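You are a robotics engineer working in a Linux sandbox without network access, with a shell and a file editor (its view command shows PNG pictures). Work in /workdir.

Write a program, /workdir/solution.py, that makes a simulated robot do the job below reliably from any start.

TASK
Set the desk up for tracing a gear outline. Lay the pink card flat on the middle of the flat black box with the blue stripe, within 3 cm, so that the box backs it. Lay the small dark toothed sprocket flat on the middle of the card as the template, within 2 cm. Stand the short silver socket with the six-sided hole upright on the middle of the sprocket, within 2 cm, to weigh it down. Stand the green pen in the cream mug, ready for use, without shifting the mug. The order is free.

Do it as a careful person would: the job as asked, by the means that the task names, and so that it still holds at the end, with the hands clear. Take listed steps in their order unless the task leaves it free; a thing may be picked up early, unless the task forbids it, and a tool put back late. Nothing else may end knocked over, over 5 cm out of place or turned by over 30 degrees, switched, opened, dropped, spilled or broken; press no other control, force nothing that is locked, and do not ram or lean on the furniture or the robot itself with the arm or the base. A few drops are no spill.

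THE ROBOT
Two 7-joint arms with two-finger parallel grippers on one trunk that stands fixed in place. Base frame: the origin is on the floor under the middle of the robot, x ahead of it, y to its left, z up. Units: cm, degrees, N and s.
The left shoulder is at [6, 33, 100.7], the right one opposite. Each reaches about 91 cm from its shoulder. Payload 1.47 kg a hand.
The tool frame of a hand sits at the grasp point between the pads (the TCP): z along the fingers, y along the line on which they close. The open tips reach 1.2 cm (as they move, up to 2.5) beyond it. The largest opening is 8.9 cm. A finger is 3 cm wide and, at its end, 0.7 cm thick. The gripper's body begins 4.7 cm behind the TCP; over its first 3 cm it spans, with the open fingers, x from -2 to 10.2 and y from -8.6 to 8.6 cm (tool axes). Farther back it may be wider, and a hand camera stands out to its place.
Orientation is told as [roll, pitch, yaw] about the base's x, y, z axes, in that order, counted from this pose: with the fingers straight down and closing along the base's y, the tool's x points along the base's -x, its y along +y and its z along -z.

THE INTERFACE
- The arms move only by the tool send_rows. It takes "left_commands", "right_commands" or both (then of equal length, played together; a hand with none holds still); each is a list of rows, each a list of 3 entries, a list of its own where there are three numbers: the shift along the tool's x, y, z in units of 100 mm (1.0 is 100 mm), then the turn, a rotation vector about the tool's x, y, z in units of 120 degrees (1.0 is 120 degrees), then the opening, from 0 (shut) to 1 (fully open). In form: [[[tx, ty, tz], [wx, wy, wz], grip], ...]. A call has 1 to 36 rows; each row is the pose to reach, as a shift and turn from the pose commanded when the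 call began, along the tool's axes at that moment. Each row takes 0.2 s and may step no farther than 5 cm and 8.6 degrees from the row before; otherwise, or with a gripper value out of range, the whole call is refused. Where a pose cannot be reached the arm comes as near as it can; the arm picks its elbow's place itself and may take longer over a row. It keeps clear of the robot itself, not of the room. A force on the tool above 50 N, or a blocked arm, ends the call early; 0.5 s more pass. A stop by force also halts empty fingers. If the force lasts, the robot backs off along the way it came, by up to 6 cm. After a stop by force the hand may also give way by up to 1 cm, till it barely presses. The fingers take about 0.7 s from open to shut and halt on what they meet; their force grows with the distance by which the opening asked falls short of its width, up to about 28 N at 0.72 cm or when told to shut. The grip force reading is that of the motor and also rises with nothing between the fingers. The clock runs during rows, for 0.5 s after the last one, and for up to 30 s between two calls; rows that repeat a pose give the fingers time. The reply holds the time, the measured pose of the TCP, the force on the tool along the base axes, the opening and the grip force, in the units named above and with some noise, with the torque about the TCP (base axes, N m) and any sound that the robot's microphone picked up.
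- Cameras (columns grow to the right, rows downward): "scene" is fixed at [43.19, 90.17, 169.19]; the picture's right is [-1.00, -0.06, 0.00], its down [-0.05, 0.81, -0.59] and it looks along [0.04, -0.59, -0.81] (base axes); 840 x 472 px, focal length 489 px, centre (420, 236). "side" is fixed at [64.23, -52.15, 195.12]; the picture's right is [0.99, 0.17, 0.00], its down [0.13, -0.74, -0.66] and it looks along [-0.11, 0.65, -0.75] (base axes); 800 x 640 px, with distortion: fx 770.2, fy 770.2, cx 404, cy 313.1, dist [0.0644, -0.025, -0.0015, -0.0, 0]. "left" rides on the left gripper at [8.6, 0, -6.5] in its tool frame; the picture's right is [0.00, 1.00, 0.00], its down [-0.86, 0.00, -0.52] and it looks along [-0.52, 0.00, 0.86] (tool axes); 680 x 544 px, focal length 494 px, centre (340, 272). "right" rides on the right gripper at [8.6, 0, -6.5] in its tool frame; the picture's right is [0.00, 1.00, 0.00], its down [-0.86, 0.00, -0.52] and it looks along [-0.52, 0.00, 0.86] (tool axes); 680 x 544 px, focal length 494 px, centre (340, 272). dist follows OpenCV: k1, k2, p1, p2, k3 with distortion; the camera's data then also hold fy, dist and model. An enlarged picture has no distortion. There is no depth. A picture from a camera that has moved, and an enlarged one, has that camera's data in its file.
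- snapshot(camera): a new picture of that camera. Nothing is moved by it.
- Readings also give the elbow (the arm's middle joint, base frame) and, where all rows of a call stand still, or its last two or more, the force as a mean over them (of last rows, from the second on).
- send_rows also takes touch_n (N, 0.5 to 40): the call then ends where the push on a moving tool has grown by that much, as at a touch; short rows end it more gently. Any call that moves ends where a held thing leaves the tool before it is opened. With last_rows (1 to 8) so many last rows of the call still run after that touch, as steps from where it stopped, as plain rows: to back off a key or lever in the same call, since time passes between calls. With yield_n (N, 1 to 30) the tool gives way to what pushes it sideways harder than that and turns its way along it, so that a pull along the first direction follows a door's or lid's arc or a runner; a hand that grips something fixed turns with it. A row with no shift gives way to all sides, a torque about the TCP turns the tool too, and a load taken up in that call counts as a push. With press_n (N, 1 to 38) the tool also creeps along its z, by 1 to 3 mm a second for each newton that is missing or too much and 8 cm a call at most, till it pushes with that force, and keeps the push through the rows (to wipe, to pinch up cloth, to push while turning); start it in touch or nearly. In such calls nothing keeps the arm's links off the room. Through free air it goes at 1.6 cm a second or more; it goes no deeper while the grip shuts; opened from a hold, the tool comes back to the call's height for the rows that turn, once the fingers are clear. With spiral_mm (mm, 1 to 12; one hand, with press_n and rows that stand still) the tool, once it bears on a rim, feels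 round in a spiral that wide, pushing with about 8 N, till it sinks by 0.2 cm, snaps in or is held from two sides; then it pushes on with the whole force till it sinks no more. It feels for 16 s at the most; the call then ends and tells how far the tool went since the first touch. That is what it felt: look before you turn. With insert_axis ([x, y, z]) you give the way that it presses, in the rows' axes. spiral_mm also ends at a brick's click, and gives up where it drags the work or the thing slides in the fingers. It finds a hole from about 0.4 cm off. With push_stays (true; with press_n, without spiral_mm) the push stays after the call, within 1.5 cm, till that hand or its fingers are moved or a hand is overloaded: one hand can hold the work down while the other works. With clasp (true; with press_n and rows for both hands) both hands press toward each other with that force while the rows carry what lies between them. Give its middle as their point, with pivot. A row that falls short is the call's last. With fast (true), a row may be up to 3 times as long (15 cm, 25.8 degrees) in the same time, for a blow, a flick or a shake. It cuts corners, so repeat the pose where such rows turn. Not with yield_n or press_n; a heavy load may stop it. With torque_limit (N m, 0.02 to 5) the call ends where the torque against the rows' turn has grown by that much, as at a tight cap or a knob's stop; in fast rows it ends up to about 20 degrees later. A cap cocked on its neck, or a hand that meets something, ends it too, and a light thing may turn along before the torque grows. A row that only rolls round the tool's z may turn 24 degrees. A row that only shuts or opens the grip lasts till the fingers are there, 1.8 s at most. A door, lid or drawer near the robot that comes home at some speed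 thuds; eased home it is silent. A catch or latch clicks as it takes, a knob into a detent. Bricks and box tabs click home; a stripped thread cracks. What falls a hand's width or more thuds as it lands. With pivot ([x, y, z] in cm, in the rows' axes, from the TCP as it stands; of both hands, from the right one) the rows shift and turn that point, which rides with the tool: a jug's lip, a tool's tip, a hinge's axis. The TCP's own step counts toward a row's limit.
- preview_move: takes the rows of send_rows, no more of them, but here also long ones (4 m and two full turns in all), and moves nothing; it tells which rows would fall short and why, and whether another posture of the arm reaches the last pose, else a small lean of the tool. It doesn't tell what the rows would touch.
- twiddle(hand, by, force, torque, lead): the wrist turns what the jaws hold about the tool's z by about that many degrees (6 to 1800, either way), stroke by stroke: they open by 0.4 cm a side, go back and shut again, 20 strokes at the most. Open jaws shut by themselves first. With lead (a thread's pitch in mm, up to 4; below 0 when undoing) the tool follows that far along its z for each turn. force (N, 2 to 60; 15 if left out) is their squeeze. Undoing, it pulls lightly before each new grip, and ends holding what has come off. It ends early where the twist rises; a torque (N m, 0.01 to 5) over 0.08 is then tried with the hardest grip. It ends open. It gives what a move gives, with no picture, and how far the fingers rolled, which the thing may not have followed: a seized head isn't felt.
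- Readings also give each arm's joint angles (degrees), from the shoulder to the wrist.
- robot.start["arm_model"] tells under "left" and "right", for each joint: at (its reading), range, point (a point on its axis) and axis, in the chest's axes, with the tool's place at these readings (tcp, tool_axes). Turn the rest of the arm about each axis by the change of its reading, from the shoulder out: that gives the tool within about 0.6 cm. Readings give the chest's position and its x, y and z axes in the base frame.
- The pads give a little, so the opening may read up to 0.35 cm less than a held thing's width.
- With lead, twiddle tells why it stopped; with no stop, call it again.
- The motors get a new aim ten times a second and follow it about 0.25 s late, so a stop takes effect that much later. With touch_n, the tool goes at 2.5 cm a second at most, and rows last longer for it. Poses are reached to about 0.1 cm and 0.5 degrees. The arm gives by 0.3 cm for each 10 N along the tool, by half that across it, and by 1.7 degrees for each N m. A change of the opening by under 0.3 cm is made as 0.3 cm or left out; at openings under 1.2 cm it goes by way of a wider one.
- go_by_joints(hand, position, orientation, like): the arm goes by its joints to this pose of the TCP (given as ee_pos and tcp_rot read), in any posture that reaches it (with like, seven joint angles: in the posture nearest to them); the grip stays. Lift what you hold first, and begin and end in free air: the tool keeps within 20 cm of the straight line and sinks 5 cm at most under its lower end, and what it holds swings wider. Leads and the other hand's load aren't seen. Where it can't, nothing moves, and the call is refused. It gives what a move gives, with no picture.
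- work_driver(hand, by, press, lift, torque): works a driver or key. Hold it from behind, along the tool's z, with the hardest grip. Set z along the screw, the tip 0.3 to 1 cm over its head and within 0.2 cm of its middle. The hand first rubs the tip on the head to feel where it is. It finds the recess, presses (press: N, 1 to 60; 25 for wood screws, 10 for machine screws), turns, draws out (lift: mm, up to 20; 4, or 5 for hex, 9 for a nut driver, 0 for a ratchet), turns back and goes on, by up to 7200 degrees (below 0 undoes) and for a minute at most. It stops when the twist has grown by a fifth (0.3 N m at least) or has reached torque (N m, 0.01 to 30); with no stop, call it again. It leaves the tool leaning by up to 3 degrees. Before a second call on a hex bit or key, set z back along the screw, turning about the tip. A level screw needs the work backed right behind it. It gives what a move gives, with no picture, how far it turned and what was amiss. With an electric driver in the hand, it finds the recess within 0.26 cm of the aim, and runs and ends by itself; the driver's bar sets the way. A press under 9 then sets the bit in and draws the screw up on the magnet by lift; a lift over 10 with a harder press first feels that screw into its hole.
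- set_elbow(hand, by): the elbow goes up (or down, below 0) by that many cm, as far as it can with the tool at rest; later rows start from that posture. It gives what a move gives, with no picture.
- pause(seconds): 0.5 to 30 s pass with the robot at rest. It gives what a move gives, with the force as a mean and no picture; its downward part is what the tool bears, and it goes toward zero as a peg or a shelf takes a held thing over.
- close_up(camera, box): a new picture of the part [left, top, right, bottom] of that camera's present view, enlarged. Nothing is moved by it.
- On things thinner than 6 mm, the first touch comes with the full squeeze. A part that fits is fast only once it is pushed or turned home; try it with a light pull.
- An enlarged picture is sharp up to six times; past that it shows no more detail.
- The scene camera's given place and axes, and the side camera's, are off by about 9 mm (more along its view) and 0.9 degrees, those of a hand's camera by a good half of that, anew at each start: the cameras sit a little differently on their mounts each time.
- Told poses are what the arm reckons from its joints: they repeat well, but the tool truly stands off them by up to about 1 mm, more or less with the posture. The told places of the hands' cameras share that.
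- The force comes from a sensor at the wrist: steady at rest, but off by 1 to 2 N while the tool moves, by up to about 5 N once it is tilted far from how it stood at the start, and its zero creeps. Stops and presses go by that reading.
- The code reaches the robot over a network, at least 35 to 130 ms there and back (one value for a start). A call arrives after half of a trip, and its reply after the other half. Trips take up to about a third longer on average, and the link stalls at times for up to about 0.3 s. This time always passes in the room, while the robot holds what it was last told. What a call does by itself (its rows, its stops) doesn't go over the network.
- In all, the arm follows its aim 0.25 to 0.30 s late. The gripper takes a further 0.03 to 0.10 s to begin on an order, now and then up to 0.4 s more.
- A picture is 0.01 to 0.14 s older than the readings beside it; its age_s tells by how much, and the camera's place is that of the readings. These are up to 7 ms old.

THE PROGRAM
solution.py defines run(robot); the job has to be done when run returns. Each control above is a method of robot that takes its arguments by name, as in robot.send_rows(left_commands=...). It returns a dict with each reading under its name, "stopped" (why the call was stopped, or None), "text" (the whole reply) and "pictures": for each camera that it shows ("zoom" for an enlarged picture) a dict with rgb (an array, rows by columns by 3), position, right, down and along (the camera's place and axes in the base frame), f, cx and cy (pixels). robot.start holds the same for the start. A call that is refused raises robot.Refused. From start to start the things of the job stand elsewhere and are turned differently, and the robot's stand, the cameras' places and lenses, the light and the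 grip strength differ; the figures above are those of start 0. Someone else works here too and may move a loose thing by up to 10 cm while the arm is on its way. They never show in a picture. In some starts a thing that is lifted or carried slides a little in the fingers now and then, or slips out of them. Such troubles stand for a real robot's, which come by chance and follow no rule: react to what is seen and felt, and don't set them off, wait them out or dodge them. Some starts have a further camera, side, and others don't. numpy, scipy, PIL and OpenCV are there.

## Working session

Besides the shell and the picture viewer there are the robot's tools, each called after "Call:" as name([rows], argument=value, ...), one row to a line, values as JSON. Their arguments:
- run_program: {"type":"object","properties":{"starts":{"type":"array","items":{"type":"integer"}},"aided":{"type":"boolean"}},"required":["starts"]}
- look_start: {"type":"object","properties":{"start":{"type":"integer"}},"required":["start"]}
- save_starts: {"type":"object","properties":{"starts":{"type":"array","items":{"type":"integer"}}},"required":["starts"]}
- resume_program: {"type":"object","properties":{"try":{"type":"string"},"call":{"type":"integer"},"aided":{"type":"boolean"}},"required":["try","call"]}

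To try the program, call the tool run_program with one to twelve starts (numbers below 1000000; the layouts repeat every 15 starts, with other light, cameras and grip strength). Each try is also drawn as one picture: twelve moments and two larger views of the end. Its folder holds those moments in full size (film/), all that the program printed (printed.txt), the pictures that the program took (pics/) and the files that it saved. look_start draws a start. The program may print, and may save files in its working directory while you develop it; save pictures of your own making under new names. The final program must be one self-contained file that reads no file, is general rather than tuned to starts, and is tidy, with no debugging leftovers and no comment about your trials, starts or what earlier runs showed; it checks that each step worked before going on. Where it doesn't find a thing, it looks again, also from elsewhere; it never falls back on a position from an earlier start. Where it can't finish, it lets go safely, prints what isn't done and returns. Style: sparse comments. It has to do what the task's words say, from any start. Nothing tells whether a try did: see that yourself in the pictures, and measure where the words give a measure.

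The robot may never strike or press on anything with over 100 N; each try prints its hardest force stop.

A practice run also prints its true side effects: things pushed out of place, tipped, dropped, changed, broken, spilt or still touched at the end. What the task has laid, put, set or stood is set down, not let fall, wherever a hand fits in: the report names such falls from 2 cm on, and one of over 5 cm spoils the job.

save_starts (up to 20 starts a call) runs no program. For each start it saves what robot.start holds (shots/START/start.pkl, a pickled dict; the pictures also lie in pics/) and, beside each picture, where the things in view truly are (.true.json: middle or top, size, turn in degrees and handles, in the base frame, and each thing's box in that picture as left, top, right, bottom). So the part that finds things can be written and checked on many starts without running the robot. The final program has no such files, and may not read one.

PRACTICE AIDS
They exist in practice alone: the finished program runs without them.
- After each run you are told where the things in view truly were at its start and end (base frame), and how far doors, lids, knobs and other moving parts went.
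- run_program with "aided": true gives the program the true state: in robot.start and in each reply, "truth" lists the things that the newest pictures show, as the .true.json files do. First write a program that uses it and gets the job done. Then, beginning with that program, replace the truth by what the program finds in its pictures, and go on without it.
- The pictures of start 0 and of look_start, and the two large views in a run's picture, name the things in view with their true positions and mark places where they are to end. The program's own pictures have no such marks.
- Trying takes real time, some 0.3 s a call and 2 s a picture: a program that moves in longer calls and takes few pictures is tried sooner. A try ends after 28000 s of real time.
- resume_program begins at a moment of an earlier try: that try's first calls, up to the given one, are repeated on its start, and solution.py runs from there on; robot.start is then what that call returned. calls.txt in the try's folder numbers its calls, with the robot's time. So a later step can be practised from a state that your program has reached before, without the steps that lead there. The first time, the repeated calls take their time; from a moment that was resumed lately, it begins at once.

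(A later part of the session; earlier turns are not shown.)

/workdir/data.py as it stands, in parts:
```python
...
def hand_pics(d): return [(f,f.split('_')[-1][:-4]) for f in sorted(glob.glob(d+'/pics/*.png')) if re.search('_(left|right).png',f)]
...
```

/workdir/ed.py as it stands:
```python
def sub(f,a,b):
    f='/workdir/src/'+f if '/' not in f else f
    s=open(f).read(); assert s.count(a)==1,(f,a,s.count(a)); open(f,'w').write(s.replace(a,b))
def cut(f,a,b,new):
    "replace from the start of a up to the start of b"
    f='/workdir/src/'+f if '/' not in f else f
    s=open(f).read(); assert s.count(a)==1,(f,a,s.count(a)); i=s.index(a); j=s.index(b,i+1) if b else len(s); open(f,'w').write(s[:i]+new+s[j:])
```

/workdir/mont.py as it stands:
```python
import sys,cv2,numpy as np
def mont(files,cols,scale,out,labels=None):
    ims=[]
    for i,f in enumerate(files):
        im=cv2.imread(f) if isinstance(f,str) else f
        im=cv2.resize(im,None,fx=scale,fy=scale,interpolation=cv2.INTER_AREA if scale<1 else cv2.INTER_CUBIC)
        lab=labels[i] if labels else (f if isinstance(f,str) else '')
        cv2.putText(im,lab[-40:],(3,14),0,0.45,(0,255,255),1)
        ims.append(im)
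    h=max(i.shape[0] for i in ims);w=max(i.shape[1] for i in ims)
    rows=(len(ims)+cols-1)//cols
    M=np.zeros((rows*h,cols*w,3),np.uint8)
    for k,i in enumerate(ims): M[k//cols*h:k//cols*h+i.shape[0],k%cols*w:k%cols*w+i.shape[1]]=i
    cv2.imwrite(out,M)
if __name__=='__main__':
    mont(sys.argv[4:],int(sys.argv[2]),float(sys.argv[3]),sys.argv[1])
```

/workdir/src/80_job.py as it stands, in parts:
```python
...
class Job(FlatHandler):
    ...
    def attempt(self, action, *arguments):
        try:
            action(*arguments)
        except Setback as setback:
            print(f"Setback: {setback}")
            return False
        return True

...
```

Call:
run_program(starts=[3000,3001,3002,3003,3004,3005,3006,3007,3008,3009,3010,3011])

```text
start 3000: the program ran to its end; ended at 302 s after 189 calls; force stops 0; side effects: none; picture: runs/045_start3000/film.png
truly, at the start (base frame, cm): index card middle [44.9, 35.1, 82.1], turned -86.0 degrees; drive belt box middle [67.9, 38.4, 84.0], turned 1.0 degrees; thirteen-tooth sprocket middle [66.8, 3.9, 82.3], turned -155.0 degrees; socket middle [83.3, 29.1, 83.8], turned 174.0 degrees; pen middle [39.1, -1.5, 82.5], turned 55.0 degrees; mug middle [41.1, 62.9, 86.7], turned -86.0 degrees; ring binder middle [75.0, 60.0, 97.9], turned -90.0 degrees
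truly, at the end (base frame, cm): index card middle [67.4, 38.5, 86.1], turned -86.0 degrees; drive belt box middle [67.9, 38.4, 84.0], turned 1.0 degrees; thirteen-tooth sprocket middle [66.7, 38.1, 86.5], turned -107.0 degrees; socket middle [66.9, 38.3, 88.6], turned -76.0 degrees; pen middle [39.7, 66.7, 89.5], turned -61.0 degrees; mug middle [41.1, 62.9, 86.7], turned -86.0 degrees
truly, parts that move: key cabinet door turns from 0 (shut) to 105 (open) degrees: 0 at the start, 0 to 0 on the way, 0 at the end; desk chest top drawer slides from 0 (shut) to 416 (open) mm: 0 at the start, 0 to 0 on the way, 0 at the end
The desk is set up.

start 3001: the program ran to its end; ended at 356 s after 216 calls; force stops 0; side effects: none; picture: runs/045_start3001/film.png
truly, at the start (base frame, cm): index card middle [30.6, 0.2, 82.1], turned -86.0 degrees; drive belt box middle [56.3, -16.7, 84.0], turned -176.0 degrees; thirteen-tooth sprocket middle [36.9, -27.3, 82.3], turned 124.0 degrees; socket middle [77.8, 3.6, 83.8], turned 89.0 degrees; pen middle [33.2, -17.1, 82.5], turned 26.0 degrees; mug middle [34.6, 32.6, 86.7], turned -152.0 degrees
truly, at the end (base frame, cm): index card middle [55.8, -16.7, 86.1], turned -89.0 degrees; drive belt box middle [56.3, -16.7, 84.0], turned -176.0 degrees; thirteen-tooth sprocket middle [55.3, -17.3, 86.5], turned 164.0 degrees; socket middle [55.5, -17.4, 88.6], turned 74.0 degrees; pen middle [35.8, 34.0, 88.5], turned -71.0 degrees; mug middle [34.6, 32.6, 86.7], turned -152.0 degrees
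truly, parts that move: key cabinet door turns from 0 (shut) to 105 (open) degrees: 0 at the start, 0 to 0 on the way, 0 at the end; radio volume knob turns from 0 (shut) to 270 (open) degrees: 0 at the start, 0 to 0 on the way, 0 at the end; radio tuning knob turns from 0 (shut) to 270 (open) degrees: 0 at the start, 0 to 0 on the way, 0 at the end
Setback: the pen is no longer where it was
The desk is set up.

start 3002: the program ran to its end; ended at 325 s after 214 calls; force stops 0; side effects: none; picture: runs/045_start3002/film.png
truly, at the start (base frame, cm): index card middle [38.1, 2.9, 82.1], turned -86.0 degrees; drive belt box middle [75.2, 1.4, 84.0], turned -18.0 degrees; thirteen-tooth sprocket middle [66.8, -22.9, 82.3], turned -48.0 degrees; socket middle [79.3, 31.7, 83.8], turned 18.0 degrees; pen middle [47.7, -0.2, 82.5], turned -81.0 degrees; mug middle [50.0, 28.5, 86.7], turned 58.0 degrees
truly, at the end (base frame, cm): index card middle [74.9, 1.7, 86.1], turned -104.0 degrees; drive belt box middle [75.2, 1.4, 84.0], turned -18.0 degrees; thirteen-tooth sprocket middle [74.3, 1.8, 86.5], turned -52.0 degrees; socket middle [74.6, 1.7, 88.6], turned -27.0 degrees; pen middle [49.2, 29.3, 89.4], turned -96.0 degrees; mug middle [50.0, 28.5, 86.7], turned 58.0 degrees
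truly, parts that move: radio volume knob turns from 0 (shut) to 270 (open) degrees: 0 at the start, 0 to 0 on the way, 0 at the end; key cabinet door turns from 0 (shut) to 105 (open) degrees: 0 at the start, 0 to 0 on the way, 0 at the end; radio tuning knob turns from 0 (shut) to 270 (open) degrees: 0 at the start, 0 to 0 on the way, 0 at the end
Setback: the pen slipped
Setback: the pen is no longer where it was
The desk is set up.

start 3003: the program ran to its end; ended at 341 s after 210 calls; force stops 0; side effects: none; picture: runs/045_start3003/film.png
truly, at the start (base frame, cm): index card middle [39.5, -17.6, 82.1], turned -86.0 degrees; drive belt box middle [60.7, -3.9, 84.0], turned -17.0 degrees; thirteen-tooth sprocket middle [61.6, -28.9, 82.3], turned 37.0 degrees; socket middle [80.4, 4.6, 83.8], turned -49.0 degrees; pen middle [33.9, -2.1, 82.5], turned -125.0 degrees; mug middle [57.9, 35.6, 86.7], turned -173.0 degrees
truly, at the end (base frame, cm): index card middle [60.6, -3.7, 86.1], turned -110.0 degrees; drive belt box middle [60.7, -3.9, 84.0], turned -17.0 degrees; thirteen-tooth sprocket middle [59.5, -3.2, 86.5], turned 20.0 degrees; socket middle [59.5, -3.3, 88.6], turned -113.0 degrees; pen middle [60.9, 37.8, 89.4], turned -120.0 degrees; mug middle [57.9, 35.6, 86.7], turned -173.0 degrees
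truly, parts that move: key cabinet door turns from 0 (shut) to 105 (open) degrees: 0 at the start, 0 to 0 on the way, 0 at the end; radio volume knob turns from 0 (shut) to 270 (open) degrees: 0 at the start, 0 to 0 on the way, 0 at the end; radio tuning knob turns from 0 (shut) to 270 (open) degrees: 0 at the start, 0 to 0 on the way, 0 at the end; heater fan turns from 0 (shut) to 360 (open) degrees: 0 at the start, 0 to 0 on the way, 0 at the end
Setback: the card is not under the fingers
The desk is set up.

start 3004: the program ran to its end; ended at 370 s after 223 calls; force stops 0; side effects: none; picture: runs/045_start3004/film.png
truly, at the start (base frame, cm): index card middle [66.4, 37.5, 82.1], turned -86.0 degrees; drive belt box middle [62.9, -7.9, 84.0], turned -159.0 degrees; thirteen-tooth sprocket middle [41.9, -15.8, 82.3], turned -56.0 degrees; socket middle [66.7, 23.3, 83.8], turned 70.0 degrees; pen middle [43.1, 9.7, 82.5], turned 52.0 degrees; mug middle [36.7, 42.4, 86.7], turned -134.0 degrees
truly, at the end (base frame, cm): index card middle [62.6, -8.3, 86.1], turned -69.0 degrees; drive belt box middle [62.9, -7.9, 84.0], turned -159.0 degrees; thirteen-tooth sprocket middle [62.0, -8.9, 86.5], turned -17.0 degrees; socket middle [61.7, -9.0, 88.6], turned -24.0 degrees; pen middle [38.4, 41.5, 89.4], turned 106.0 degrees; mug middle [36.7, 42.4, 86.7], turned -134.0 degrees
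truly, parts that move: radio volume knob turns from 0 (shut) to 270 (open) degrees: 0 at the start, 0 to 0 on the way, 0 at the end; radio tuning knob turns from 0 (shut) to 270 (open) degrees: 0 at the start, 0 to 0 on the way, 0 at the end; key cabinet door turns from 0 (shut) to 105 (open) degrees: 0 at the start, 0 to 0 on the way, 0 at the end; gasket chest top drawer slides from 0 (shut) to 384 (open) mm: 0 at the start, 0 to 0 on the way, 0 at the end
The desk is set up.

start 3005: the program ran to its end; ended at 299 s after 190 calls; force stops 0; side effects: none; picture: runs/045_start3005/film.png
truly, at the start (base frame, cm): index card middle [55.2, 21.5, 82.1], turned -86.0 degrees; drive belt box middle [49.6, 4.4, 84.0], turned 83.0 degrees; thirteen-tooth sprocket middle [47.8, -34.0, 82.3], turned 86.0 degrees; socket middle [57.4, 33.4, 83.8], turned 121.0 degrees; pen middle [46.9, -13.1, 82.5], turned -132.0 degrees; mug middle [54.9, 45.9, 86.7], turned 167.0 degrees
truly, at the end (base frame, cm): index card middle [49.5, 3.8, 86.1], turned -6.0 degrees; drive belt box middle [49.6, 4.4, 84.0], turned 83.0 degrees; thirteen-tooth sprocket middle [49.5, 3.5, 86.5], turned 178.0 degrees; socket middle [49.7, 3.7, 88.6], turned 91.0 degrees; pen middle [55.9, 47.7, 89.5], turned -78.0 degrees; mug middle [54.9, 45.9, 86.7], turned 167.0 degrees
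truly, parts that move: key cabinet door turns from 0 (shut) to 105 (open) degrees: 0 at the start, 0 to 0 on the way, 0 at the end; radio volume knob turns from 0 (shut) to 270 (open) degrees: 0 at the start, 0 to 0 on the way, 0 at the end; radio tuning knob turns from 0 (shut) to 270 (open) degrees: 0 at the start, 0 to 0 on the way, 0 at the end
The desk is set up.

start 3006: the program ran to its end; ended at 400 s after 238 calls; force stops 0; side effects: none; picture: runs/045_start3006/film.png
truly, at the start (base frame, cm): index card middle [29.5, 8.1, 82.1], turned -86.0 degrees; drive belt box middle [64.0, 7.1, 84.0], turned -100.0 degrees; thirteen-tooth sprocket middle [44.4, -37.9, 82.3], turned -117.0 degrees; socket middle [64.6, 42.2, 83.8], turned 127.0 degrees; pen middle [45.1, 7.4, 82.5], turned 94.0 degrees; mug middle [51.8, 43.3, 86.7], turned -149.0 degrees
truly, at the end (base frame, cm): index card middle [63.8, 6.6, 86.1], turned -11.0 degrees; drive belt box middle [64.0, 7.1, 84.0], turned -100.0 degrees; thirteen-tooth sprocket middle [63.5, 6.3, 86.5], turned -61.0 degrees; socket middle [63.7, 6.5, 88.6], turned 71.0 degrees; pen middle [52.5, 46.2, 89.3], turned -74.0 degrees; mug middle [51.8, 43.3, 86.7], turned -149.0 degrees
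truly, parts that move: radio volume knob turns from 0 (shut) to 270 (open) degrees: 0 at the start, 0 to 0 on the way, 0 at the end; key cabinet door turns from 0 (shut) to 105 (open) degrees: 0 at the start, 0 to 0 on the way, 0 at the end; heater fan turns from 0 (shut) to 360 (open) degrees: 0 at the start, 0 to 0 on the way, 0 at the end; radio tuning knob turns from 0 (shut) to 270 (open) degrees: 0 at the start, 0 to 0 on the way, 0 at the end; gasket chest second drawer slides from 0 (shut) to 384 (open) mm: 0 at the start, 0 to 0 on the way, 0 at the end
Setback: the card is not under the fingers
The desk is set up.

start 3007: the program ran to its end; ended at 342 s after 201 calls; force stops 0; side effects: none; picture: runs/045_start3007/film.png
truly, at the start (base frame, cm): index card middle [47.6, -12.8, 82.1], turned -86.0 degrees; drive belt box middle [70.1, -9.6, 84.0], turned -114.0 degrees; thirteen-tooth sprocket middle [45.4, -36.0, 82.3], turned 95.0 degrees; socket middle [58.6, 7.4, 83.8], turned -112.0 degrees; pen middle [56.4, -33.5, 82.5], turned 92.0 degrees; mug middle [44.4, 33.2, 86.7], turned -35.0 degrees
truly, at the end (base frame, cm): index card middle [69.6, -10.3, 86.1], turned -25.0 degrees; drive belt box middle [70.1, -9.6, 84.0], turned -114.0 degrees; thirteen-tooth sprocket middle [69.2, -10.8, 86.5], turned 151.0 degrees; socket middle [69.5, -10.9, 88.6], turned -141.0 degrees; pen middle [42.7, 36.3, 89.4], turned -84.0 degrees; mug middle [44.4, 33.2, 86.7], turned -35.0 degrees
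truly, parts that move: key cabinet door turns from 0 (shut) to 105 (open) degrees: 0 at the start, 0 to 0 on the way, 0 at the end; radio volume knob turns from 0 (shut) to 270 (open) degrees: 0 at the start, 0 to 0 on the way, 0 at the end; radio tuning knob turns from 0 (shut) to 270 (open) degrees: 0 at the start, 0 to 0 on the way, 0 at the end
The desk is set up.

start 3008: the program ran to its end; ended at 284 s after 172 calls; force stops 0; side effects: none; picture: runs/045_start3008/film.png
truly, at the start (base frame, cm): index card middle [41.8, 28.6, 82.1], turned -86.0 degrees; drive belt box middle [77.4, 18.6, 84.0], turned -91.0 degrees; thirteen-tooth sprocket middle [49.9, -13.9, 82.3], turned -51.0 degrees; socket middle [78.5, 50.7, 83.8], turned -91.0 degrees; pen middle [49.7, -1.7, 82.5], turned 16.0 degrees; mug middle [59.7, 51.2, 86.7], turned -49.0 degrees
truly, at the end (base frame, cm): index card middle [77.8, 18.8, 86.1], turned -175.0 degrees; drive belt box middle [77.4, 18.6, 84.0], turned -91.0 degrees; thirteen-tooth sprocket middle [77.2, 18.4, 86.5], turned -7.0 degrees; socket middle [77.3, 18.3, 88.6], turned -121.0 degrees; pen middle [58.7, 54.8, 89.4], turned -93.0 degrees; mug middle [59.7, 51.2, 86.7], turned -49.0 degrees
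truly, parts that move: key cabinet door turns from 0 (shut) to 105 (open) degrees: 0 at the start, 0 to 0 on the way, 0 at the end; desk chest top drawer slides from 0 (shut) to 416 (open) mm: 0 at the start, 0 to 0 on the way, 0 at the end; desk chest second drawer slides from 0 (shut) to 416 (open) mm: 0 at the start, 0 to 0 on the way, 0 at the end; radio volume knob turns from 0 (shut) to 270 (open) degrees: 0 at the start, 0 to 0 on the way, 0 at the end
The desk is set up.

start 3009: the program ran to its end; ended at 360 s after 212 calls; force stops 0; side effects: none; picture: runs/045_start3009/film.png
truly, at the start (base frame, cm): index card middle [33.9, 32.2, 82.1], turned -86.0 degrees; drive belt box middle [69.1, 2.2, 84.0], turned 60.0 degrees; thirteen-tooth sprocket middle [82.6, -18.5, 82.3], turned -48.0 degrees; socket middle [76.2, 36.3, 83.8], turned -26.0 degrees; pen middle [42.6, -3.4, 82.5], turned 50.0 degrees; mug middle [59.2, 33.1, 86.7], turned -97.0 degrees
truly, at the end (base frame, cm): index card middle [68.6, 1.7, 86.1], turned -30.0 degrees; drive belt box middle [69.1, 2.2, 84.0], turned 60.0 degrees; thirteen-tooth sprocket middle [68.1, 1.5, 86.5], turned -22.0 degrees; socket middle [68.1, 1.5, 88.6], turned -70.0 degrees; pen middle [60.5, 34.9, 88.5], turned -138.0 degrees; mug middle [59.2, 33.1, 86.7], turned -97.0 degrees
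truly, parts that move: key cabinet door turns from 0 (shut) to 105 (open) degrees: 0 at the start, 0 to 0 on the way, 0 at the end; heater fan turns from 0 (shut) to 360 (open) degrees: 0 at the start, 0 to 0 on the way, 0 at the end; desk chest top drawer slides from 0 (shut) to 416 (open) mm: 0 at the start, 0 to 0 on the way, 0 at the end; desk chest second drawer slides from 0 (shut) to 416 (open) mm: 0 at the start, 0 to 0 on the way, 0 at the end
Setback: the pen is no longer where it was
The desk is set up.

start 3010: the program ran to its end; ended at 314 s after 186 calls; force stops 0; side effects: none; picture: runs/045_start3010/film.png
truly, at the start (base frame, cm): index card middle [33.8, 27.7, 82.1], turned -86.0 degrees; drive belt box middle [71.1, 14.9, 84.0], turned -132.0 degrees; thirteen-tooth sprocket middle [80.0, -14.9, 82.3], turned -32.0 degrees; socket middle [73.0, 46.1, 83.8], turned 112.0 degrees; pen middle [43.5, 15.8, 82.5], turned -113.0 degrees; mug middle [37.6, 47.5, 86.7], turned -4.0 degrees
truly, at the end (base frame, cm): index card middle [70.9, 15.1, 86.1], turned -40.0 degrees; drive belt box middle [71.1, 14.9, 84.0], turned -132.0 degrees; thirteen-tooth sprocket middle [70.8, 15.4, 86.5], turned 18.0 degrees; socket middle [71.0, 15.5, 88.6], turned 82.0 degrees; pen middle [34.3, 49.4, 89.4], turned -59.0 degrees; mug middle [37.6, 47.5, 86.7], turned -4.0 degrees
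truly, parts that move: radio volume knob turns from 0 (shut) to 270 (open) degrees: 0 at the start, 0 to 0 on the way, 0 at the end; radio tuning knob turns from 0 (shut) to 270 (open) degrees: 0 at the start, 0 to 0 on the way, 0 at the end; key cabinet door turns from 0 (shut) to 105 (open) degrees: 0 at the start, 0 to 0 on the way, 0 at the end
The desk is set up.

start 3011: the program ran to its end; ended at 342 s after 211 calls; force stops 0; side effects: none; picture: runs/045_start3011/film.png
truly, at the start (base frame, cm): index card middle [37.3, -8.5, 82.1], turned -86.0 degrees; drive belt box middle [74.7, -9.5, 84.0], turned -31.0 degrees; thirteen-tooth sprocket middle [58.4, -40.0, 82.3], turned 119.0 degrees; socket middle [71.0, 35.6, 83.8], turned -81.0 degrees; pen middle [45.1, -24.7, 82.5], turned 65.0 degrees; mug middle [45.0, 37.6, 86.7], turned -29.0 degrees
truly, at the end (base frame, cm): index card middle [75.3, -9.9, 86.1], turned -119.0 degrees; drive belt box middle [74.7, -9.5, 84.0], turned -31.0 degrees; thirteen-tooth sprocket middle [75.0, -9.4, 86.5], turned 162.0 degrees; socket middle [75.2, -9.4, 88.6], turned -169.0 degrees; pen middle [43.4, 40.6, 89.4], turned -89.0 degrees; mug middle [45.0, 37.6, 86.7], turned -29.0 degrees
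truly, parts that move: radio volume knob turns from 0 (shut) to 270 (open) degrees: 0 at the start, 0 to 0 on the way, 0 at the end; key cabinet door turns from 0 (shut) to 105 (open) degrees: 0 at the start, 0 to 0 on the way, 0 at the end; radio tuning knob turns from 0 (shut) to 270 (open) degrees: 0 at the start, 0 to 0 on the way, 0 at the end
Setback: the pen is no longer where it was
Setback: the socket slipped
The desk is set up.
```

```bash
cd /workdir && python3 - <<'E'
from ed import sub
s=open('src/70_flat.py').read().rstrip('\n')+'\n\n\n'; open('src/70_flat.py','w').write(s)
sub('src/80_job.py','''        except Setback as setback:
''','''        except (Setback, self.robot.Refused) as setback:
''')
E
cat src/*.py > solution.py; awk 'length>120' solution.py; python3 unused.py; python3 -c "import solution"; python3 - <<'E'
import re
s=open('/workdir/solution.py').read()
print([m.start() for m in re.finditer(r'\n\n\n\n',s)], [l for l in re.findall(r'[^\n]\n\n?# -----[^\n]*',s)], s.endswith(')\n'))
E
sed -n 808,896p solution.py; md5sum solution.py; cp -r src src_bak12
```

```text
undefined set()
[] [] True
                at += [key.pt for key in keys]
                codes += list(found)
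                flags += [flag] * len(keys)
        return np.array(at) - 0.25, np.array(codes), flags

    def mount(self, side):
        return self.values[:6] if side == "left" else self.values[6:]

    def _meet(self, values):
        eyes, rays = np.empty((2, *self.owners.shape, 3))
        for i, picture in enumerate(self.pictures):
            picture.set_mount(values[:6] if picture.camera == "left" else values[6:])
            mine = self.owners == i
            eyes[mine], rays[mine] = picture.eye, picture.rays(self.pixels[mine])
        return closest_points(eyes, rays)

    def _on_desk(self):
        points, miss = self._meet(self.values)
        return self.bare & (np.abs(miss) < 0.005) & (points[:, 2] > 50)

    def _adjust(self, gate, noise, flat=None, level=0.0):
        kept = np.abs(self._meet(self.values)[1]) < gate
        spread = np.tile([0.4, 0.4, 0.6, 0.5, 0.5, 0.5], 2)

        def misfits(values):
            points, miss = self._meet(values)
            off = [] if flat is None else (points[flat, 2] - level) / 0.3
            return np.concatenate([np.arcsinh(2 * np.concatenate([miss[kept] / noise, off])) / 2, 2 * values / spread])

        self.values = optimize.least_squares(misfits, self.values).x
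        self._meet(self.values)

    def pin_level(self, level):
        """Refine the mounts with the desk's height as it was felt."""
        flat = self._on_desk() & (np.abs(self._meet(self.values)[0][:, 2] - self.level) < 1.5)
        self._adjust(0.005, 0.0012, flat, level)
        self.level = level


# ---------------------------------------------------------------- finding things

@dataclass
class Cue:
    """Pairs of points on a thing, between which one of the named maps should fall by its step."""
    steps: dict
    inner: np.ndarray
    outer: np.ndarray
    weight: float = 1.0
    may_be_covered: bool = False
    patchy: bool = False


def across(points, normals, widths):
    return tuple(np.concatenate([points + sign * width * normals for width in widths]) for sign in (-1, 1))


def circle(radius, z, count=24):
    normals = along(np.arange(count) * 360.0 / count)
    return normals * radius + Z * z, normals


def rectangle(length, width, z, counts):
    points, normals = [], []
    for sign in (1, -1):
        for normal, run, out, span, count in ((Y, X, width, length, counts[0]), (X, Y, length, width, counts[1])):
            points += [sign * normal * out / 2 + run * t * span + Z * z for t in np.linspace(-0.44, 0.44, count)]
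            normals += [sign * normal] * count
    return np.array(points), np.array(normals)


def barrel(xs, angles, radius):
    """Points round a lying socket's axis, at these angles from straight up."""
    return np.array([[x, radius * side, 2.1 + radius * up] for x in xs for up, side, _ in along(np.array(angles))])


def cues(kind, eye=None, coarse=False):
    """What a thing looks like. With the eye in its own frame, its outline follows the sides in view."""
    length, width, height = SIZES[kind]

    def outline(points, normals):
        if eye is None:
            return points, normals
        return np.where((((eye - points) * normals).sum(1) > 0)[:, None], points * [1, 1, 0], points), normals

    if kind == "card":
        return [Cue({"pink": 1}, *across(*rectangle(length, width, height, (6, 6)), [1.0] if coarse else [0.15, 0.6]))]
    if kind == "box":
        slant = np.array([1.0, 0.457, 0.0]) / np.hypot(1, 0.457)
        spine = np.array([[-2.1 - 0.457 * y, y, height] for y in (-6.0, -5.3, -4.6, 0.0, 4.6, 5.3, 6.0)])
211f344bd4f8bd61a20b224d9ace65b6  solution.py
```

Call:
run_program(starts=[4002,4003,4004,4005,4006,4007,4008,4009,4010,4011,4012,4013])

```text
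start 4002: the program ran to its end; ended at 323 s after 192 calls; force stops 0; side effects: none; picture: runs/046_start4002/film.png
truly, at the start (base frame, cm): index card middle [45.6, 23.9, 82.1], turned -86.0 degrees; drive belt box middle [71.9, 5.1, 84.0], turned -84.0 degrees; thirteen-tooth sprocket middle [65.9, -31.7, 82.3], turned 133.0 degrees; socket middle [57.0, 22.8, 83.8], turned -86.0 degrees; pen middle [34.4, 8.8, 82.5], turned -96.0 degrees; mug middle [38.0, 49.6, 86.7], turned 95.0 degrees
truly, at the end (base frame, cm): index card middle [72.2, 5.1, 86.1], turned -24.0 degrees; drive belt box middle [71.9, 5.1, 84.0], turned -84.0 degrees; thirteen-tooth sprocket middle [71.9, 5.0, 86.5], turned 174.0 degrees; socket middle [72.1, 4.9, 88.6], turned -180.0 degrees; pen middle [38.8, 49.9, 89.4], turned -114.0 degrees; mug middle [38.0, 49.6, 86.7], turned 95.0 degrees
truly, parts that move: key cabinet door turns from 0 (shut) to 105 (open) degrees: 0 at the start, 0 to 0 on the way, 0 at the end; heater fan turns from 0 (shut) to 360 (open) degrees: 0 at the start, 0 to 0 on the way, 0 at the end; radio volume knob turns from 0 (shut) to 270 (open) degrees: 0 at the start, 0 to 0 on the way, 0 at the end; radio tuning knob turns from 0 (shut) to 270 (open) degrees: 0 at the start, 0 to 0 on the way, 0 at the end
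The desk is set up.

start 4003: the program ran to its end; ended at 376 s after 229 calls; force stops 0; side effects: none; picture: runs/046_start4003/film.png
truly, at the start (base frame, cm): index card middle [61.0, 23.1, 82.1], turned -86.0 degrees; drive belt box middle [77.7, 8.4, 84.0], turned -166.0 degrees; thirteen-tooth sprocket middle [79.6, -14.4, 82.3], turned 40.0 degrees; socket middle [63.8, 45.2, 83.8], turned -166.0 degrees; pen middle [40.3, 2.4, 82.5], turned 174.0 degrees; mug middle [44.6, 49.0, 86.7], turned 90.0 degrees
truly, at the end (base frame, cm): index card middle [77.3, 8.0, 86.1], turned -75.0 degrees; drive belt box middle [77.7, 8.4, 84.0], turned -166.0 degrees; thirteen-tooth sprocket middle [76.8, 7.5, 86.5], turned 75.0 degrees; socket middle [76.7, 7.6, 88.6], turned 96.0 degrees; pen middle [44.0, 49.3, 89.4], turned -76.0 degrees; mug middle [44.6, 49.0, 86.7], turned 90.0 degrees
truly, parts that move: radio volume knob turns from 0 (shut) to 270 (open) degrees: 0 at the start, 0 to 0 on the way, 0 at the end; key cabinet door turns from 0 (shut) to 105 (open) degrees: 0 at the start, 0 to 0 on the way, 0 at the end; desk chest top drawer slides from 0 (shut) to 416 (open) mm: 0 at the start, 0 to 0 on the way, 0 at the end; desk chest second drawer slides from 0 (shut) to 416 (open) mm: 0 at the start, 0 to 0 on the way, 0 at the end; radio tuning knob turns from 0 (shut) to 270 (open) degrees: 0 at the start, 0 to 0 on the way, 0 at the end
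Setback: the socket is no longer where it was
The desk is set up.

start 4004: the program ran to its end; ended at 342 s after 217 calls; force stops 0; side effects: none; picture: runs/046_start4004/film.png
truly, at the start (base frame, cm): index card middle [28.5, 7.0, 82.1], turned -86.0 degrees; drive belt box middle [71.9, -2.3, 84.0], turned 175.0 degrees; thirteen-tooth sprocket middle [39.3, -37.5, 82.3], turned 140.0 degrees; socket middle [48.0, 16.4, 83.8], turned -149.0 degrees; pen middle [50.5, -6.3, 82.5], turned -122.0 degrees; mug middle [42.4, 28.8, 86.7], turned 72.0 degrees
truly, at the end (base frame, cm): index card middle [71.4, -2.3, 86.1], turned -94.0 degrees; drive belt box middle [71.9, -2.3, 84.0], turned 175.0 degrees; thirteen-tooth sprocket middle [71.2, -2.4, 86.5], turned -167.0 degrees; socket middle [71.4, -2.0, 88.6], turned 118.0 degrees; pen middle [41.6, 27.9, 88.5], turned -85.0 degrees; mug middle [42.4, 28.8, 86.7], turned 72.0 degrees
truly, parts that move: key cabinet door turns from 0 (shut) to 105 (open) degrees: 0 at the start, 0 to 0 on the way, 0 at the end; radio volume knob turns from 0 (shut) to 270 (open) degrees: 0 at the start, 0 to 0 on the way, 0 at the end; radio tuning knob turns from 0 (shut) to 270 (open) degrees: 0 at the start, 0 to 0 on the way, 0 at the end
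The desk is set up.

start 4005: the program ran to its end; ended at 313 s after 203 calls; force stops 0; side effects: none; picture: runs/046_start4005/film.png
truly, at the start (base frame, cm): index card middle [44.9, 35.1, 82.1], turned -86.0 degrees; drive belt box middle [67.9, 38.4, 84.0], turned 1.0 degrees; thirteen-tooth sprocket middle [66.8, 3.9, 82.3], turned -155.0 degrees; socket middle [83.3, 29.1, 83.8], turned 174.0 degrees; pen middle [39.1, -1.5, 82.5], turned 55.0 degrees; mug middle [41.1, 62.9, 86.7], turned -86.0 degrees; ring binder middle [75.0, 60.0, 97.9], turned -90.0 degrees
truly, at the end (base frame, cm): index card middle [67.6, 38.6, 86.1], turned -87.0 degrees; drive belt box middle [67.9, 38.4, 84.0], turned 1.0 degrees; thirteen-tooth sprocket middle [67.3, 38.0, 86.5], turned -94.0 degrees; socket middle [67.2, 38.3, 88.6], turned -149.0 degrees; pen middle [39.8, 66.5, 89.4], turned -62.0 degrees; mug middle [41.1, 62.9, 86.7], turned -86.0 degrees
truly, parts that move: key cabinet door turns from 0 (shut) to 105 (open) degrees: 0 at the start, 0 to 0 on the way, 0 at the end; desk chest top drawer slides from 0 (shut) to 416 (open) mm: 0 at the start, 0 to 0 on the way, 0 at the end; desk chest second drawer slides from 0 (shut) to 416 (open) mm: 0 at the start, 0 to 0 on the way, 0 at the end
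Setback: the socket slipped
The desk is set up.

start 4006: the program ran to its end; ended at 352 s after 210 calls; force stops 0; side effects: none; picture: runs/046_start4006/film.png
truly, at the start (base frame, cm): index card middle [30.6, 0.2, 82.1], turned -86.0 degrees; drive belt box middle [56.3, -16.7, 84.0], turned -176.0 degrees; thirteen-tooth sprocket middle [36.9, -27.3, 82.3], turned 124.0 degrees; socket middle [77.8, 3.6, 83.8], turned 89.0 degrees; pen middle [33.2, -17.1, 82.5], turned 26.0 degrees; mug middle [34.6, 32.6, 86.7], turned -152.0 degrees
truly, at the end (base frame, cm): index card middle [55.6, -16.7, 86.1], turned -89.0 degrees; drive belt box middle [56.3, -16.7, 84.0], turned -176.0 degrees; thirteen-tooth sprocket middle [55.2, -17.1, 86.5], turned 164.0 degrees; socket middle [55.7, -17.3, 88.6], turned 74.0 degrees; pen middle [35.3, 35.4, 89.4], turned -62.0 degrees; mug middle [34.6, 32.6, 86.7], turned -152.0 degrees
truly, parts that move: key cabinet door turns from 0 (shut) to 105 (open) degrees: 0 at the start, 0 to 0 on the way, 0 at the end; radio volume knob turns from 0 (shut) to 270 (open) degrees: 0 at the start, 0 to 0 on the way, 0 at the end; radio tuning knob turns from 0 (shut) to 270 (open) degrees: 0 at the start, 0 to 0 on the way, 0 at the end; desk chest top drawer slides from 0 (shut) to 416 (open) mm: 0 at the start, 0 to 0 on the way, 0 at the end
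The desk is set up.

start 4007: the program ran to its end; ended at 328 s after 196 calls; force stops 0; side effects: none; picture: runs/046_start4007/film.png
truly, at the start (base frame, cm): index card middle [38.1, 2.9, 82.1], turned -86.0 degrees; drive belt box middle [75.2, 1.4, 84.0], turned -18.0 degrees; thirteen-tooth sprocket middle [66.8, -22.9, 82.3], turned -48.0 degrees; socket middle [79.3, 31.7, 83.8], turned 18.0 degrees; pen middle [47.7, -0.2, 82.5], turned -81.0 degrees; mug middle [50.0, 28.5, 86.7], turned 58.0 degrees
truly, at the end (base frame, cm): index card middle [74.9, 1.6, 86.1], turned -105.0 degrees; drive belt box middle [75.2, 1.4, 84.0], turned -18.0 degrees; thirteen-tooth sprocket middle [74.2, 1.5, 86.5], turned -55.0 degrees; socket middle [74.3, 1.6, 88.6], turned -28.0 degrees; pen middle [49.6, 29.2, 89.4], turned -108.0 degrees; mug middle [50.0, 28.5, 86.7], turned 58.0 degrees
truly, parts that move: radio volume knob turns from 0 (shut) to 270 (open) degrees: 0 at the start, 0 to 0 on the way, 0 at the end; key cabinet door turns from 0 (shut) to 105 (open) degrees: 0 at the start, 0 to 0 on the way, 0 at the end; heater thermostat turns from 0 (shut) to 120 (open) degrees: 0 at the start, 0 to 0 on the way, 0 at the end; radio tuning knob turns from 0 (shut) to 270 (open) degrees: 0 at the start, 0 to 0 on the way, 0 at the end
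Setback: the card is not under the fingers
The desk is set up.

start 4008: the program ran to its end; ended at 366 s after 210 calls; force stops 0; side effects: none; picture: runs/046_start4008/film.png
truly, at the start (base frame, cm): index card middle [39.5, -17.6, 82.1], turned -86.0 degrees; drive belt box middle [60.7, -3.9, 84.0], turned -17.0 degrees; thirteen-tooth sprocket middle [61.6, -28.9, 82.3], turned 37.0 degrees; socket middle [80.4, 4.6, 83.8], turned -49.0 degrees; pen middle [33.9, -2.1, 82.5], turned -125.0 degrees; mug middle [57.9, 35.6, 86.7], turned -173.0 degrees
truly, at the end (base frame, cm): index card middle [60.6, -3.5, 86.1], turned -111.0 degrees; drive belt box middle [60.7, -3.9, 84.0], turned -17.0 degrees; thirteen-tooth sprocket middle [59.9, -3.6, 86.5], turned 23.0 degrees; socket middle [60.2, -3.6, 88.6], turned -106.0 degrees; pen middle [60.8, 37.8, 89.4], turned -121.0 degrees; mug middle [57.9, 35.6, 86.7], turned -173.0 degrees
truly, parts that move: radio volume knob turns from 0 (shut) to 270 (open) degrees: 0 at the start, 0 to 0 on the way, 0 at the end; radio tuning knob turns from 0 (shut) to 270 (open) degrees: 0 at the start, 0 to 0 on the way, 0 at the end; key cabinet door turns from 0 (shut) to 105 (open) degrees: 0 at the start, 0 to 0 on the way, 0 at the end
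The desk is set up.

start 4009: the program ran to its end; ended at 382 s after 228 calls; force stops 0; side effects: none; picture: runs/046_start4009/film.png
truly, at the start (base frame, cm): index card middle [66.4, 37.5, 82.1], turned -86.0 degrees; drive belt box middle [62.9, -7.9, 84.0], turned -159.0 degrees; thirteen-tooth sprocket middle [41.9, -15.8, 82.3], turned -56.0 degrees; socket middle [66.7, 23.3, 83.8], turned 70.0 degrees; pen middle [43.1, 9.7, 82.5], turned 52.0 degrees; mug middle [36.7, 42.4, 86.7], turned -134.0 degrees
truly, at the end (base frame, cm): index card middle [62.5, -8.1, 86.1], turned -69.0 degrees; drive belt box middle [62.9, -7.9, 84.0], turned -159.0 degrees; thirteen-tooth sprocket middle [62.7, -8.0, 86.5], turned -137.0 degrees; socket middle [62.8, -8.2, 88.6], turned 60.0 degrees; pen middle [38.3, 41.6, 89.4], turned 104.0 degrees; mug middle [36.7, 42.4, 86.7], turned -134.0 degrees
truly, parts that move: radio volume knob turns from 0 (shut) to 270 (open) degrees: 0 at the start, 0 to 0 on the way, 0 at the end; radio tuning knob turns from 0 (shut) to 270 (open) degrees: 0 at the start, 0 to 0 on the way, 0 at the end; key cabinet door turns from 0 (shut) to 105 (open) degrees: 0 at the start, 0 to 0 on the way, 0 at the end; gasket chest top drawer slides from 0 (shut) to 384 (open) mm: 0 at the start, 0 to 0 on the way, 0 at the end
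The desk is set up.

start 4010: the program ran to its end; ended at 405 s after 251 calls; force stops 0; side effects: none; picture: runs/046_start4010/film.png
truly, at the start (base frame, cm): index card middle [55.2, 21.5, 82.1], turned -86.0 degrees; drive belt box middle [49.6, 4.4, 84.0], turned 83.0 degrees; thirteen-tooth sprocket middle [47.8, -34.0, 82.3], turned 86.0 degrees; socket middle [57.4, 33.4, 83.8], turned 121.0 degrees; pen middle [46.9, -13.1, 82.5], turned -132.0 degrees; mug middle [54.9, 45.9, 86.7], turned 167.0 degrees
truly, at the end (base frame, cm): index card middle [49.6, 3.6, 86.1], turned -5.0 degrees; drive belt box middle [49.6, 4.4, 84.0], turned 83.0 degrees; thirteen-tooth sprocket middle [49.3, 2.8, 86.5], turned 150.0 degrees; socket middle [49.2, 3.0, 88.6], turned 91.0 degrees; pen middle [55.8, 47.5, 89.4], turned -68.0 degrees; mug middle [54.9, 45.9, 86.7], turned 167.0 degrees
truly, parts that move: key cabinet door turns from 0 (shut) to 105 (open) degrees: 0 at the start, 0 to 0 on the way, 0 at the end; radio volume knob turns from 0 (shut) to 270 (open) degrees: 0 at the start, 0 to 0 on the way, 0 at the end; radio tuning knob turns from 0 (shut) to 270 (open) degrees: 0 at the start, 0 to 0 on the way, 0 at the end
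Setback: the socket slipped
Setback: the socket slipped
The desk is set up.

start 4011: the program ran to its end; ended at 371 s after 219 calls; force stops 0; side effects: none; picture: runs/046_start4011/film.png
truly, at the start (base frame, cm): index card middle [29.5, 8.1, 82.1], turned -86.0 degrees; drive belt box middle [64.0, 7.1, 84.0], turned -100.0 degrees; thirteen-tooth sprocket middle [44.4, -37.9, 82.3], turned -117.0 degrees; socket middle [64.6, 42.2, 83.8], turned 127.0 degrees; pen middle [45.1, 7.4, 82.5], turned 94.0 degrees; mug middle [51.8, 43.3, 86.7], turned -149.0 degrees; ring binder middle [65.0, 55.0, 97.9], turned -90.0 degrees
truly, at the end (base frame, cm): index card middle [64.0, 6.4, 86.1], turned -11.0 degrees; drive belt box middle [64.0, 7.1, 84.0], turned -100.0 degrees; thirteen-tooth sprocket middle [63.6, 6.2, 86.5], turned -47.0 degrees; socket middle [63.7, 6.4, 88.6], turned 63.0 degrees; pen middle [52.5, 46.3, 89.4], turned -70.0 degrees; mug middle [51.8, 43.3, 86.7], turned -149.0 degrees
truly, parts that move: radio volume knob turns from 0 (shut) to 270 (open) degrees: 0 at the start, 0 to 0 on the way, 0 at the end; radio tuning knob turns from 0 (shut) to 270 (open) degrees: 0 at the start, 0 to 0 on the way, 0 at the end; key cabinet door turns from 0 (shut) to 105 (open) degrees: 0 at the start, 0 to 0 on the way, 0 at the end
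The desk is set up.

start 4012: the program ran to its end; ended at 333 s after 195 calls; force stops 0; side effects: none; picture: runs/046_start4012/film.png
truly, at the start (base frame, cm): index card middle [47.6, -12.8, 82.1], turned -86.0 degrees; drive belt box middle [70.1, -9.6, 84.0], turned -114.0 degrees; thirteen-tooth sprocket middle [45.4, -36.0, 82.3], turned 95.0 degrees; socket middle [58.6, 7.4, 83.8], turned -112.0 degrees; pen middle [56.4, -33.5, 82.5], turned 92.0 degrees; mug middle [44.4, 33.2, 86.7], turned -35.0 degrees
truly, at the end (base frame, cm): index card middle [69.8, -10.1, 86.1], turned -24.0 degrees; drive belt box middle [70.1, -9.6, 84.0], turned -114.0 degrees; thirteen-tooth sprocket middle [69.8, -10.2, 86.5], turned 146.0 degrees; socket middle [70.0, -10.1, 88.6], turned -151.0 degrees; pen middle [43.7, 36.3, 89.4], turned -112.0 degrees; mug middle [44.4, 33.2, 86.7], turned -35.0 degrees
truly, parts that move: key cabinet door turns from 0 (shut) to 105 (open) degrees: 0 at the start, 0 to 0 on the way, 0 at the end; heater fan turns from 0 (shut) to 360 (open) degrees: 0 at the start, 0 to 0 on the way, 0 at the end; radio volume knob turns from 0 (shut) to 270 (open) degrees: 0 at the start, 0 to 0 on the way, 0 at the end; radio tuning knob turns from 0 (shut) to 270 (open) degrees: 0 at the start, 0 to 0 on the way, 0 at the end
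Setback: the pen is no longer where it was
The desk is set up.

start 4013: the program ran to its end; ended at 284 s after 167 calls; force stops 0; side effects: none; picture: runs/046_start4013/film.png
truly, at the start (base frame, cm): index card middle [41.8, 28.6, 82.1], turned -86.0 degrees; drive belt box middle [77.4, 18.6, 84.0], turned -91.0 degrees; thirteen-tooth sprocket middle [49.9, -13.9, 82.3], turned -51.0 degrees; socket middle [78.5, 50.7, 83.8], turned -91.0 degrees; pen middle [49.7, -1.7, 82.5], turned 16.0 degrees; mug middle [59.7, 51.2, 86.7], turned -49.0 degrees; ring binder middle [75.0, 65.0, 97.9], turned -90.0 degrees
truly, at the end (base frame, cm): index card middle [77.2, 19.2, 86.1], turned -178.0 degrees; drive belt box middle [77.4, 18.6, 84.0], turned -91.0 degrees; thirteen-tooth sprocket middle [76.7, 18.6, 86.5], turned 4.0 degrees; socket middle [76.9, 18.8, 88.6], turned -111.0 degrees; pen middle [58.6, 54.8, 89.4], turned -96.0 degrees; mug middle [59.7, 51.2, 86.7], turned -49.0 degrees
truly, parts that move: key cabinet door turns from 0 (shut) to 105 (open) degrees: 0 at the start, 0 to 0 on the way, 0 at the end; desk chest top drawer slides from 0 (shut) to 416 (open) mm: 0 at the start, 0 to 0 on the way, 0 at the end; desk chest second drawer slides from 0 (shut) to 416 (open) mm: 0 at the start, 0 to 0 on the way, 0 at the end; radio volume knob turns from 0 (shut) to 270 (open) degrees: 0 at the start, 0 to 0 on the way, 0 at the end
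The desk is set up.
```

```bash
cd /workdir && cat > t39.py <<'E'
import sys,glob,cv2,data
from mont import mont
I=[];L=[]
for d in sorted(glob.glob('runs/'+sys.argv[1]+'_start*')):
    for f,c in data.hand_pics(d)[-2:]:
        I.append(cv2.imread(f)[142:402,210:470]); L.append(d[-4:])
mont(I,6,0.85,'/tmp/m.png',L)
E
python3 t39.py 046
```

```text
(no output)
```

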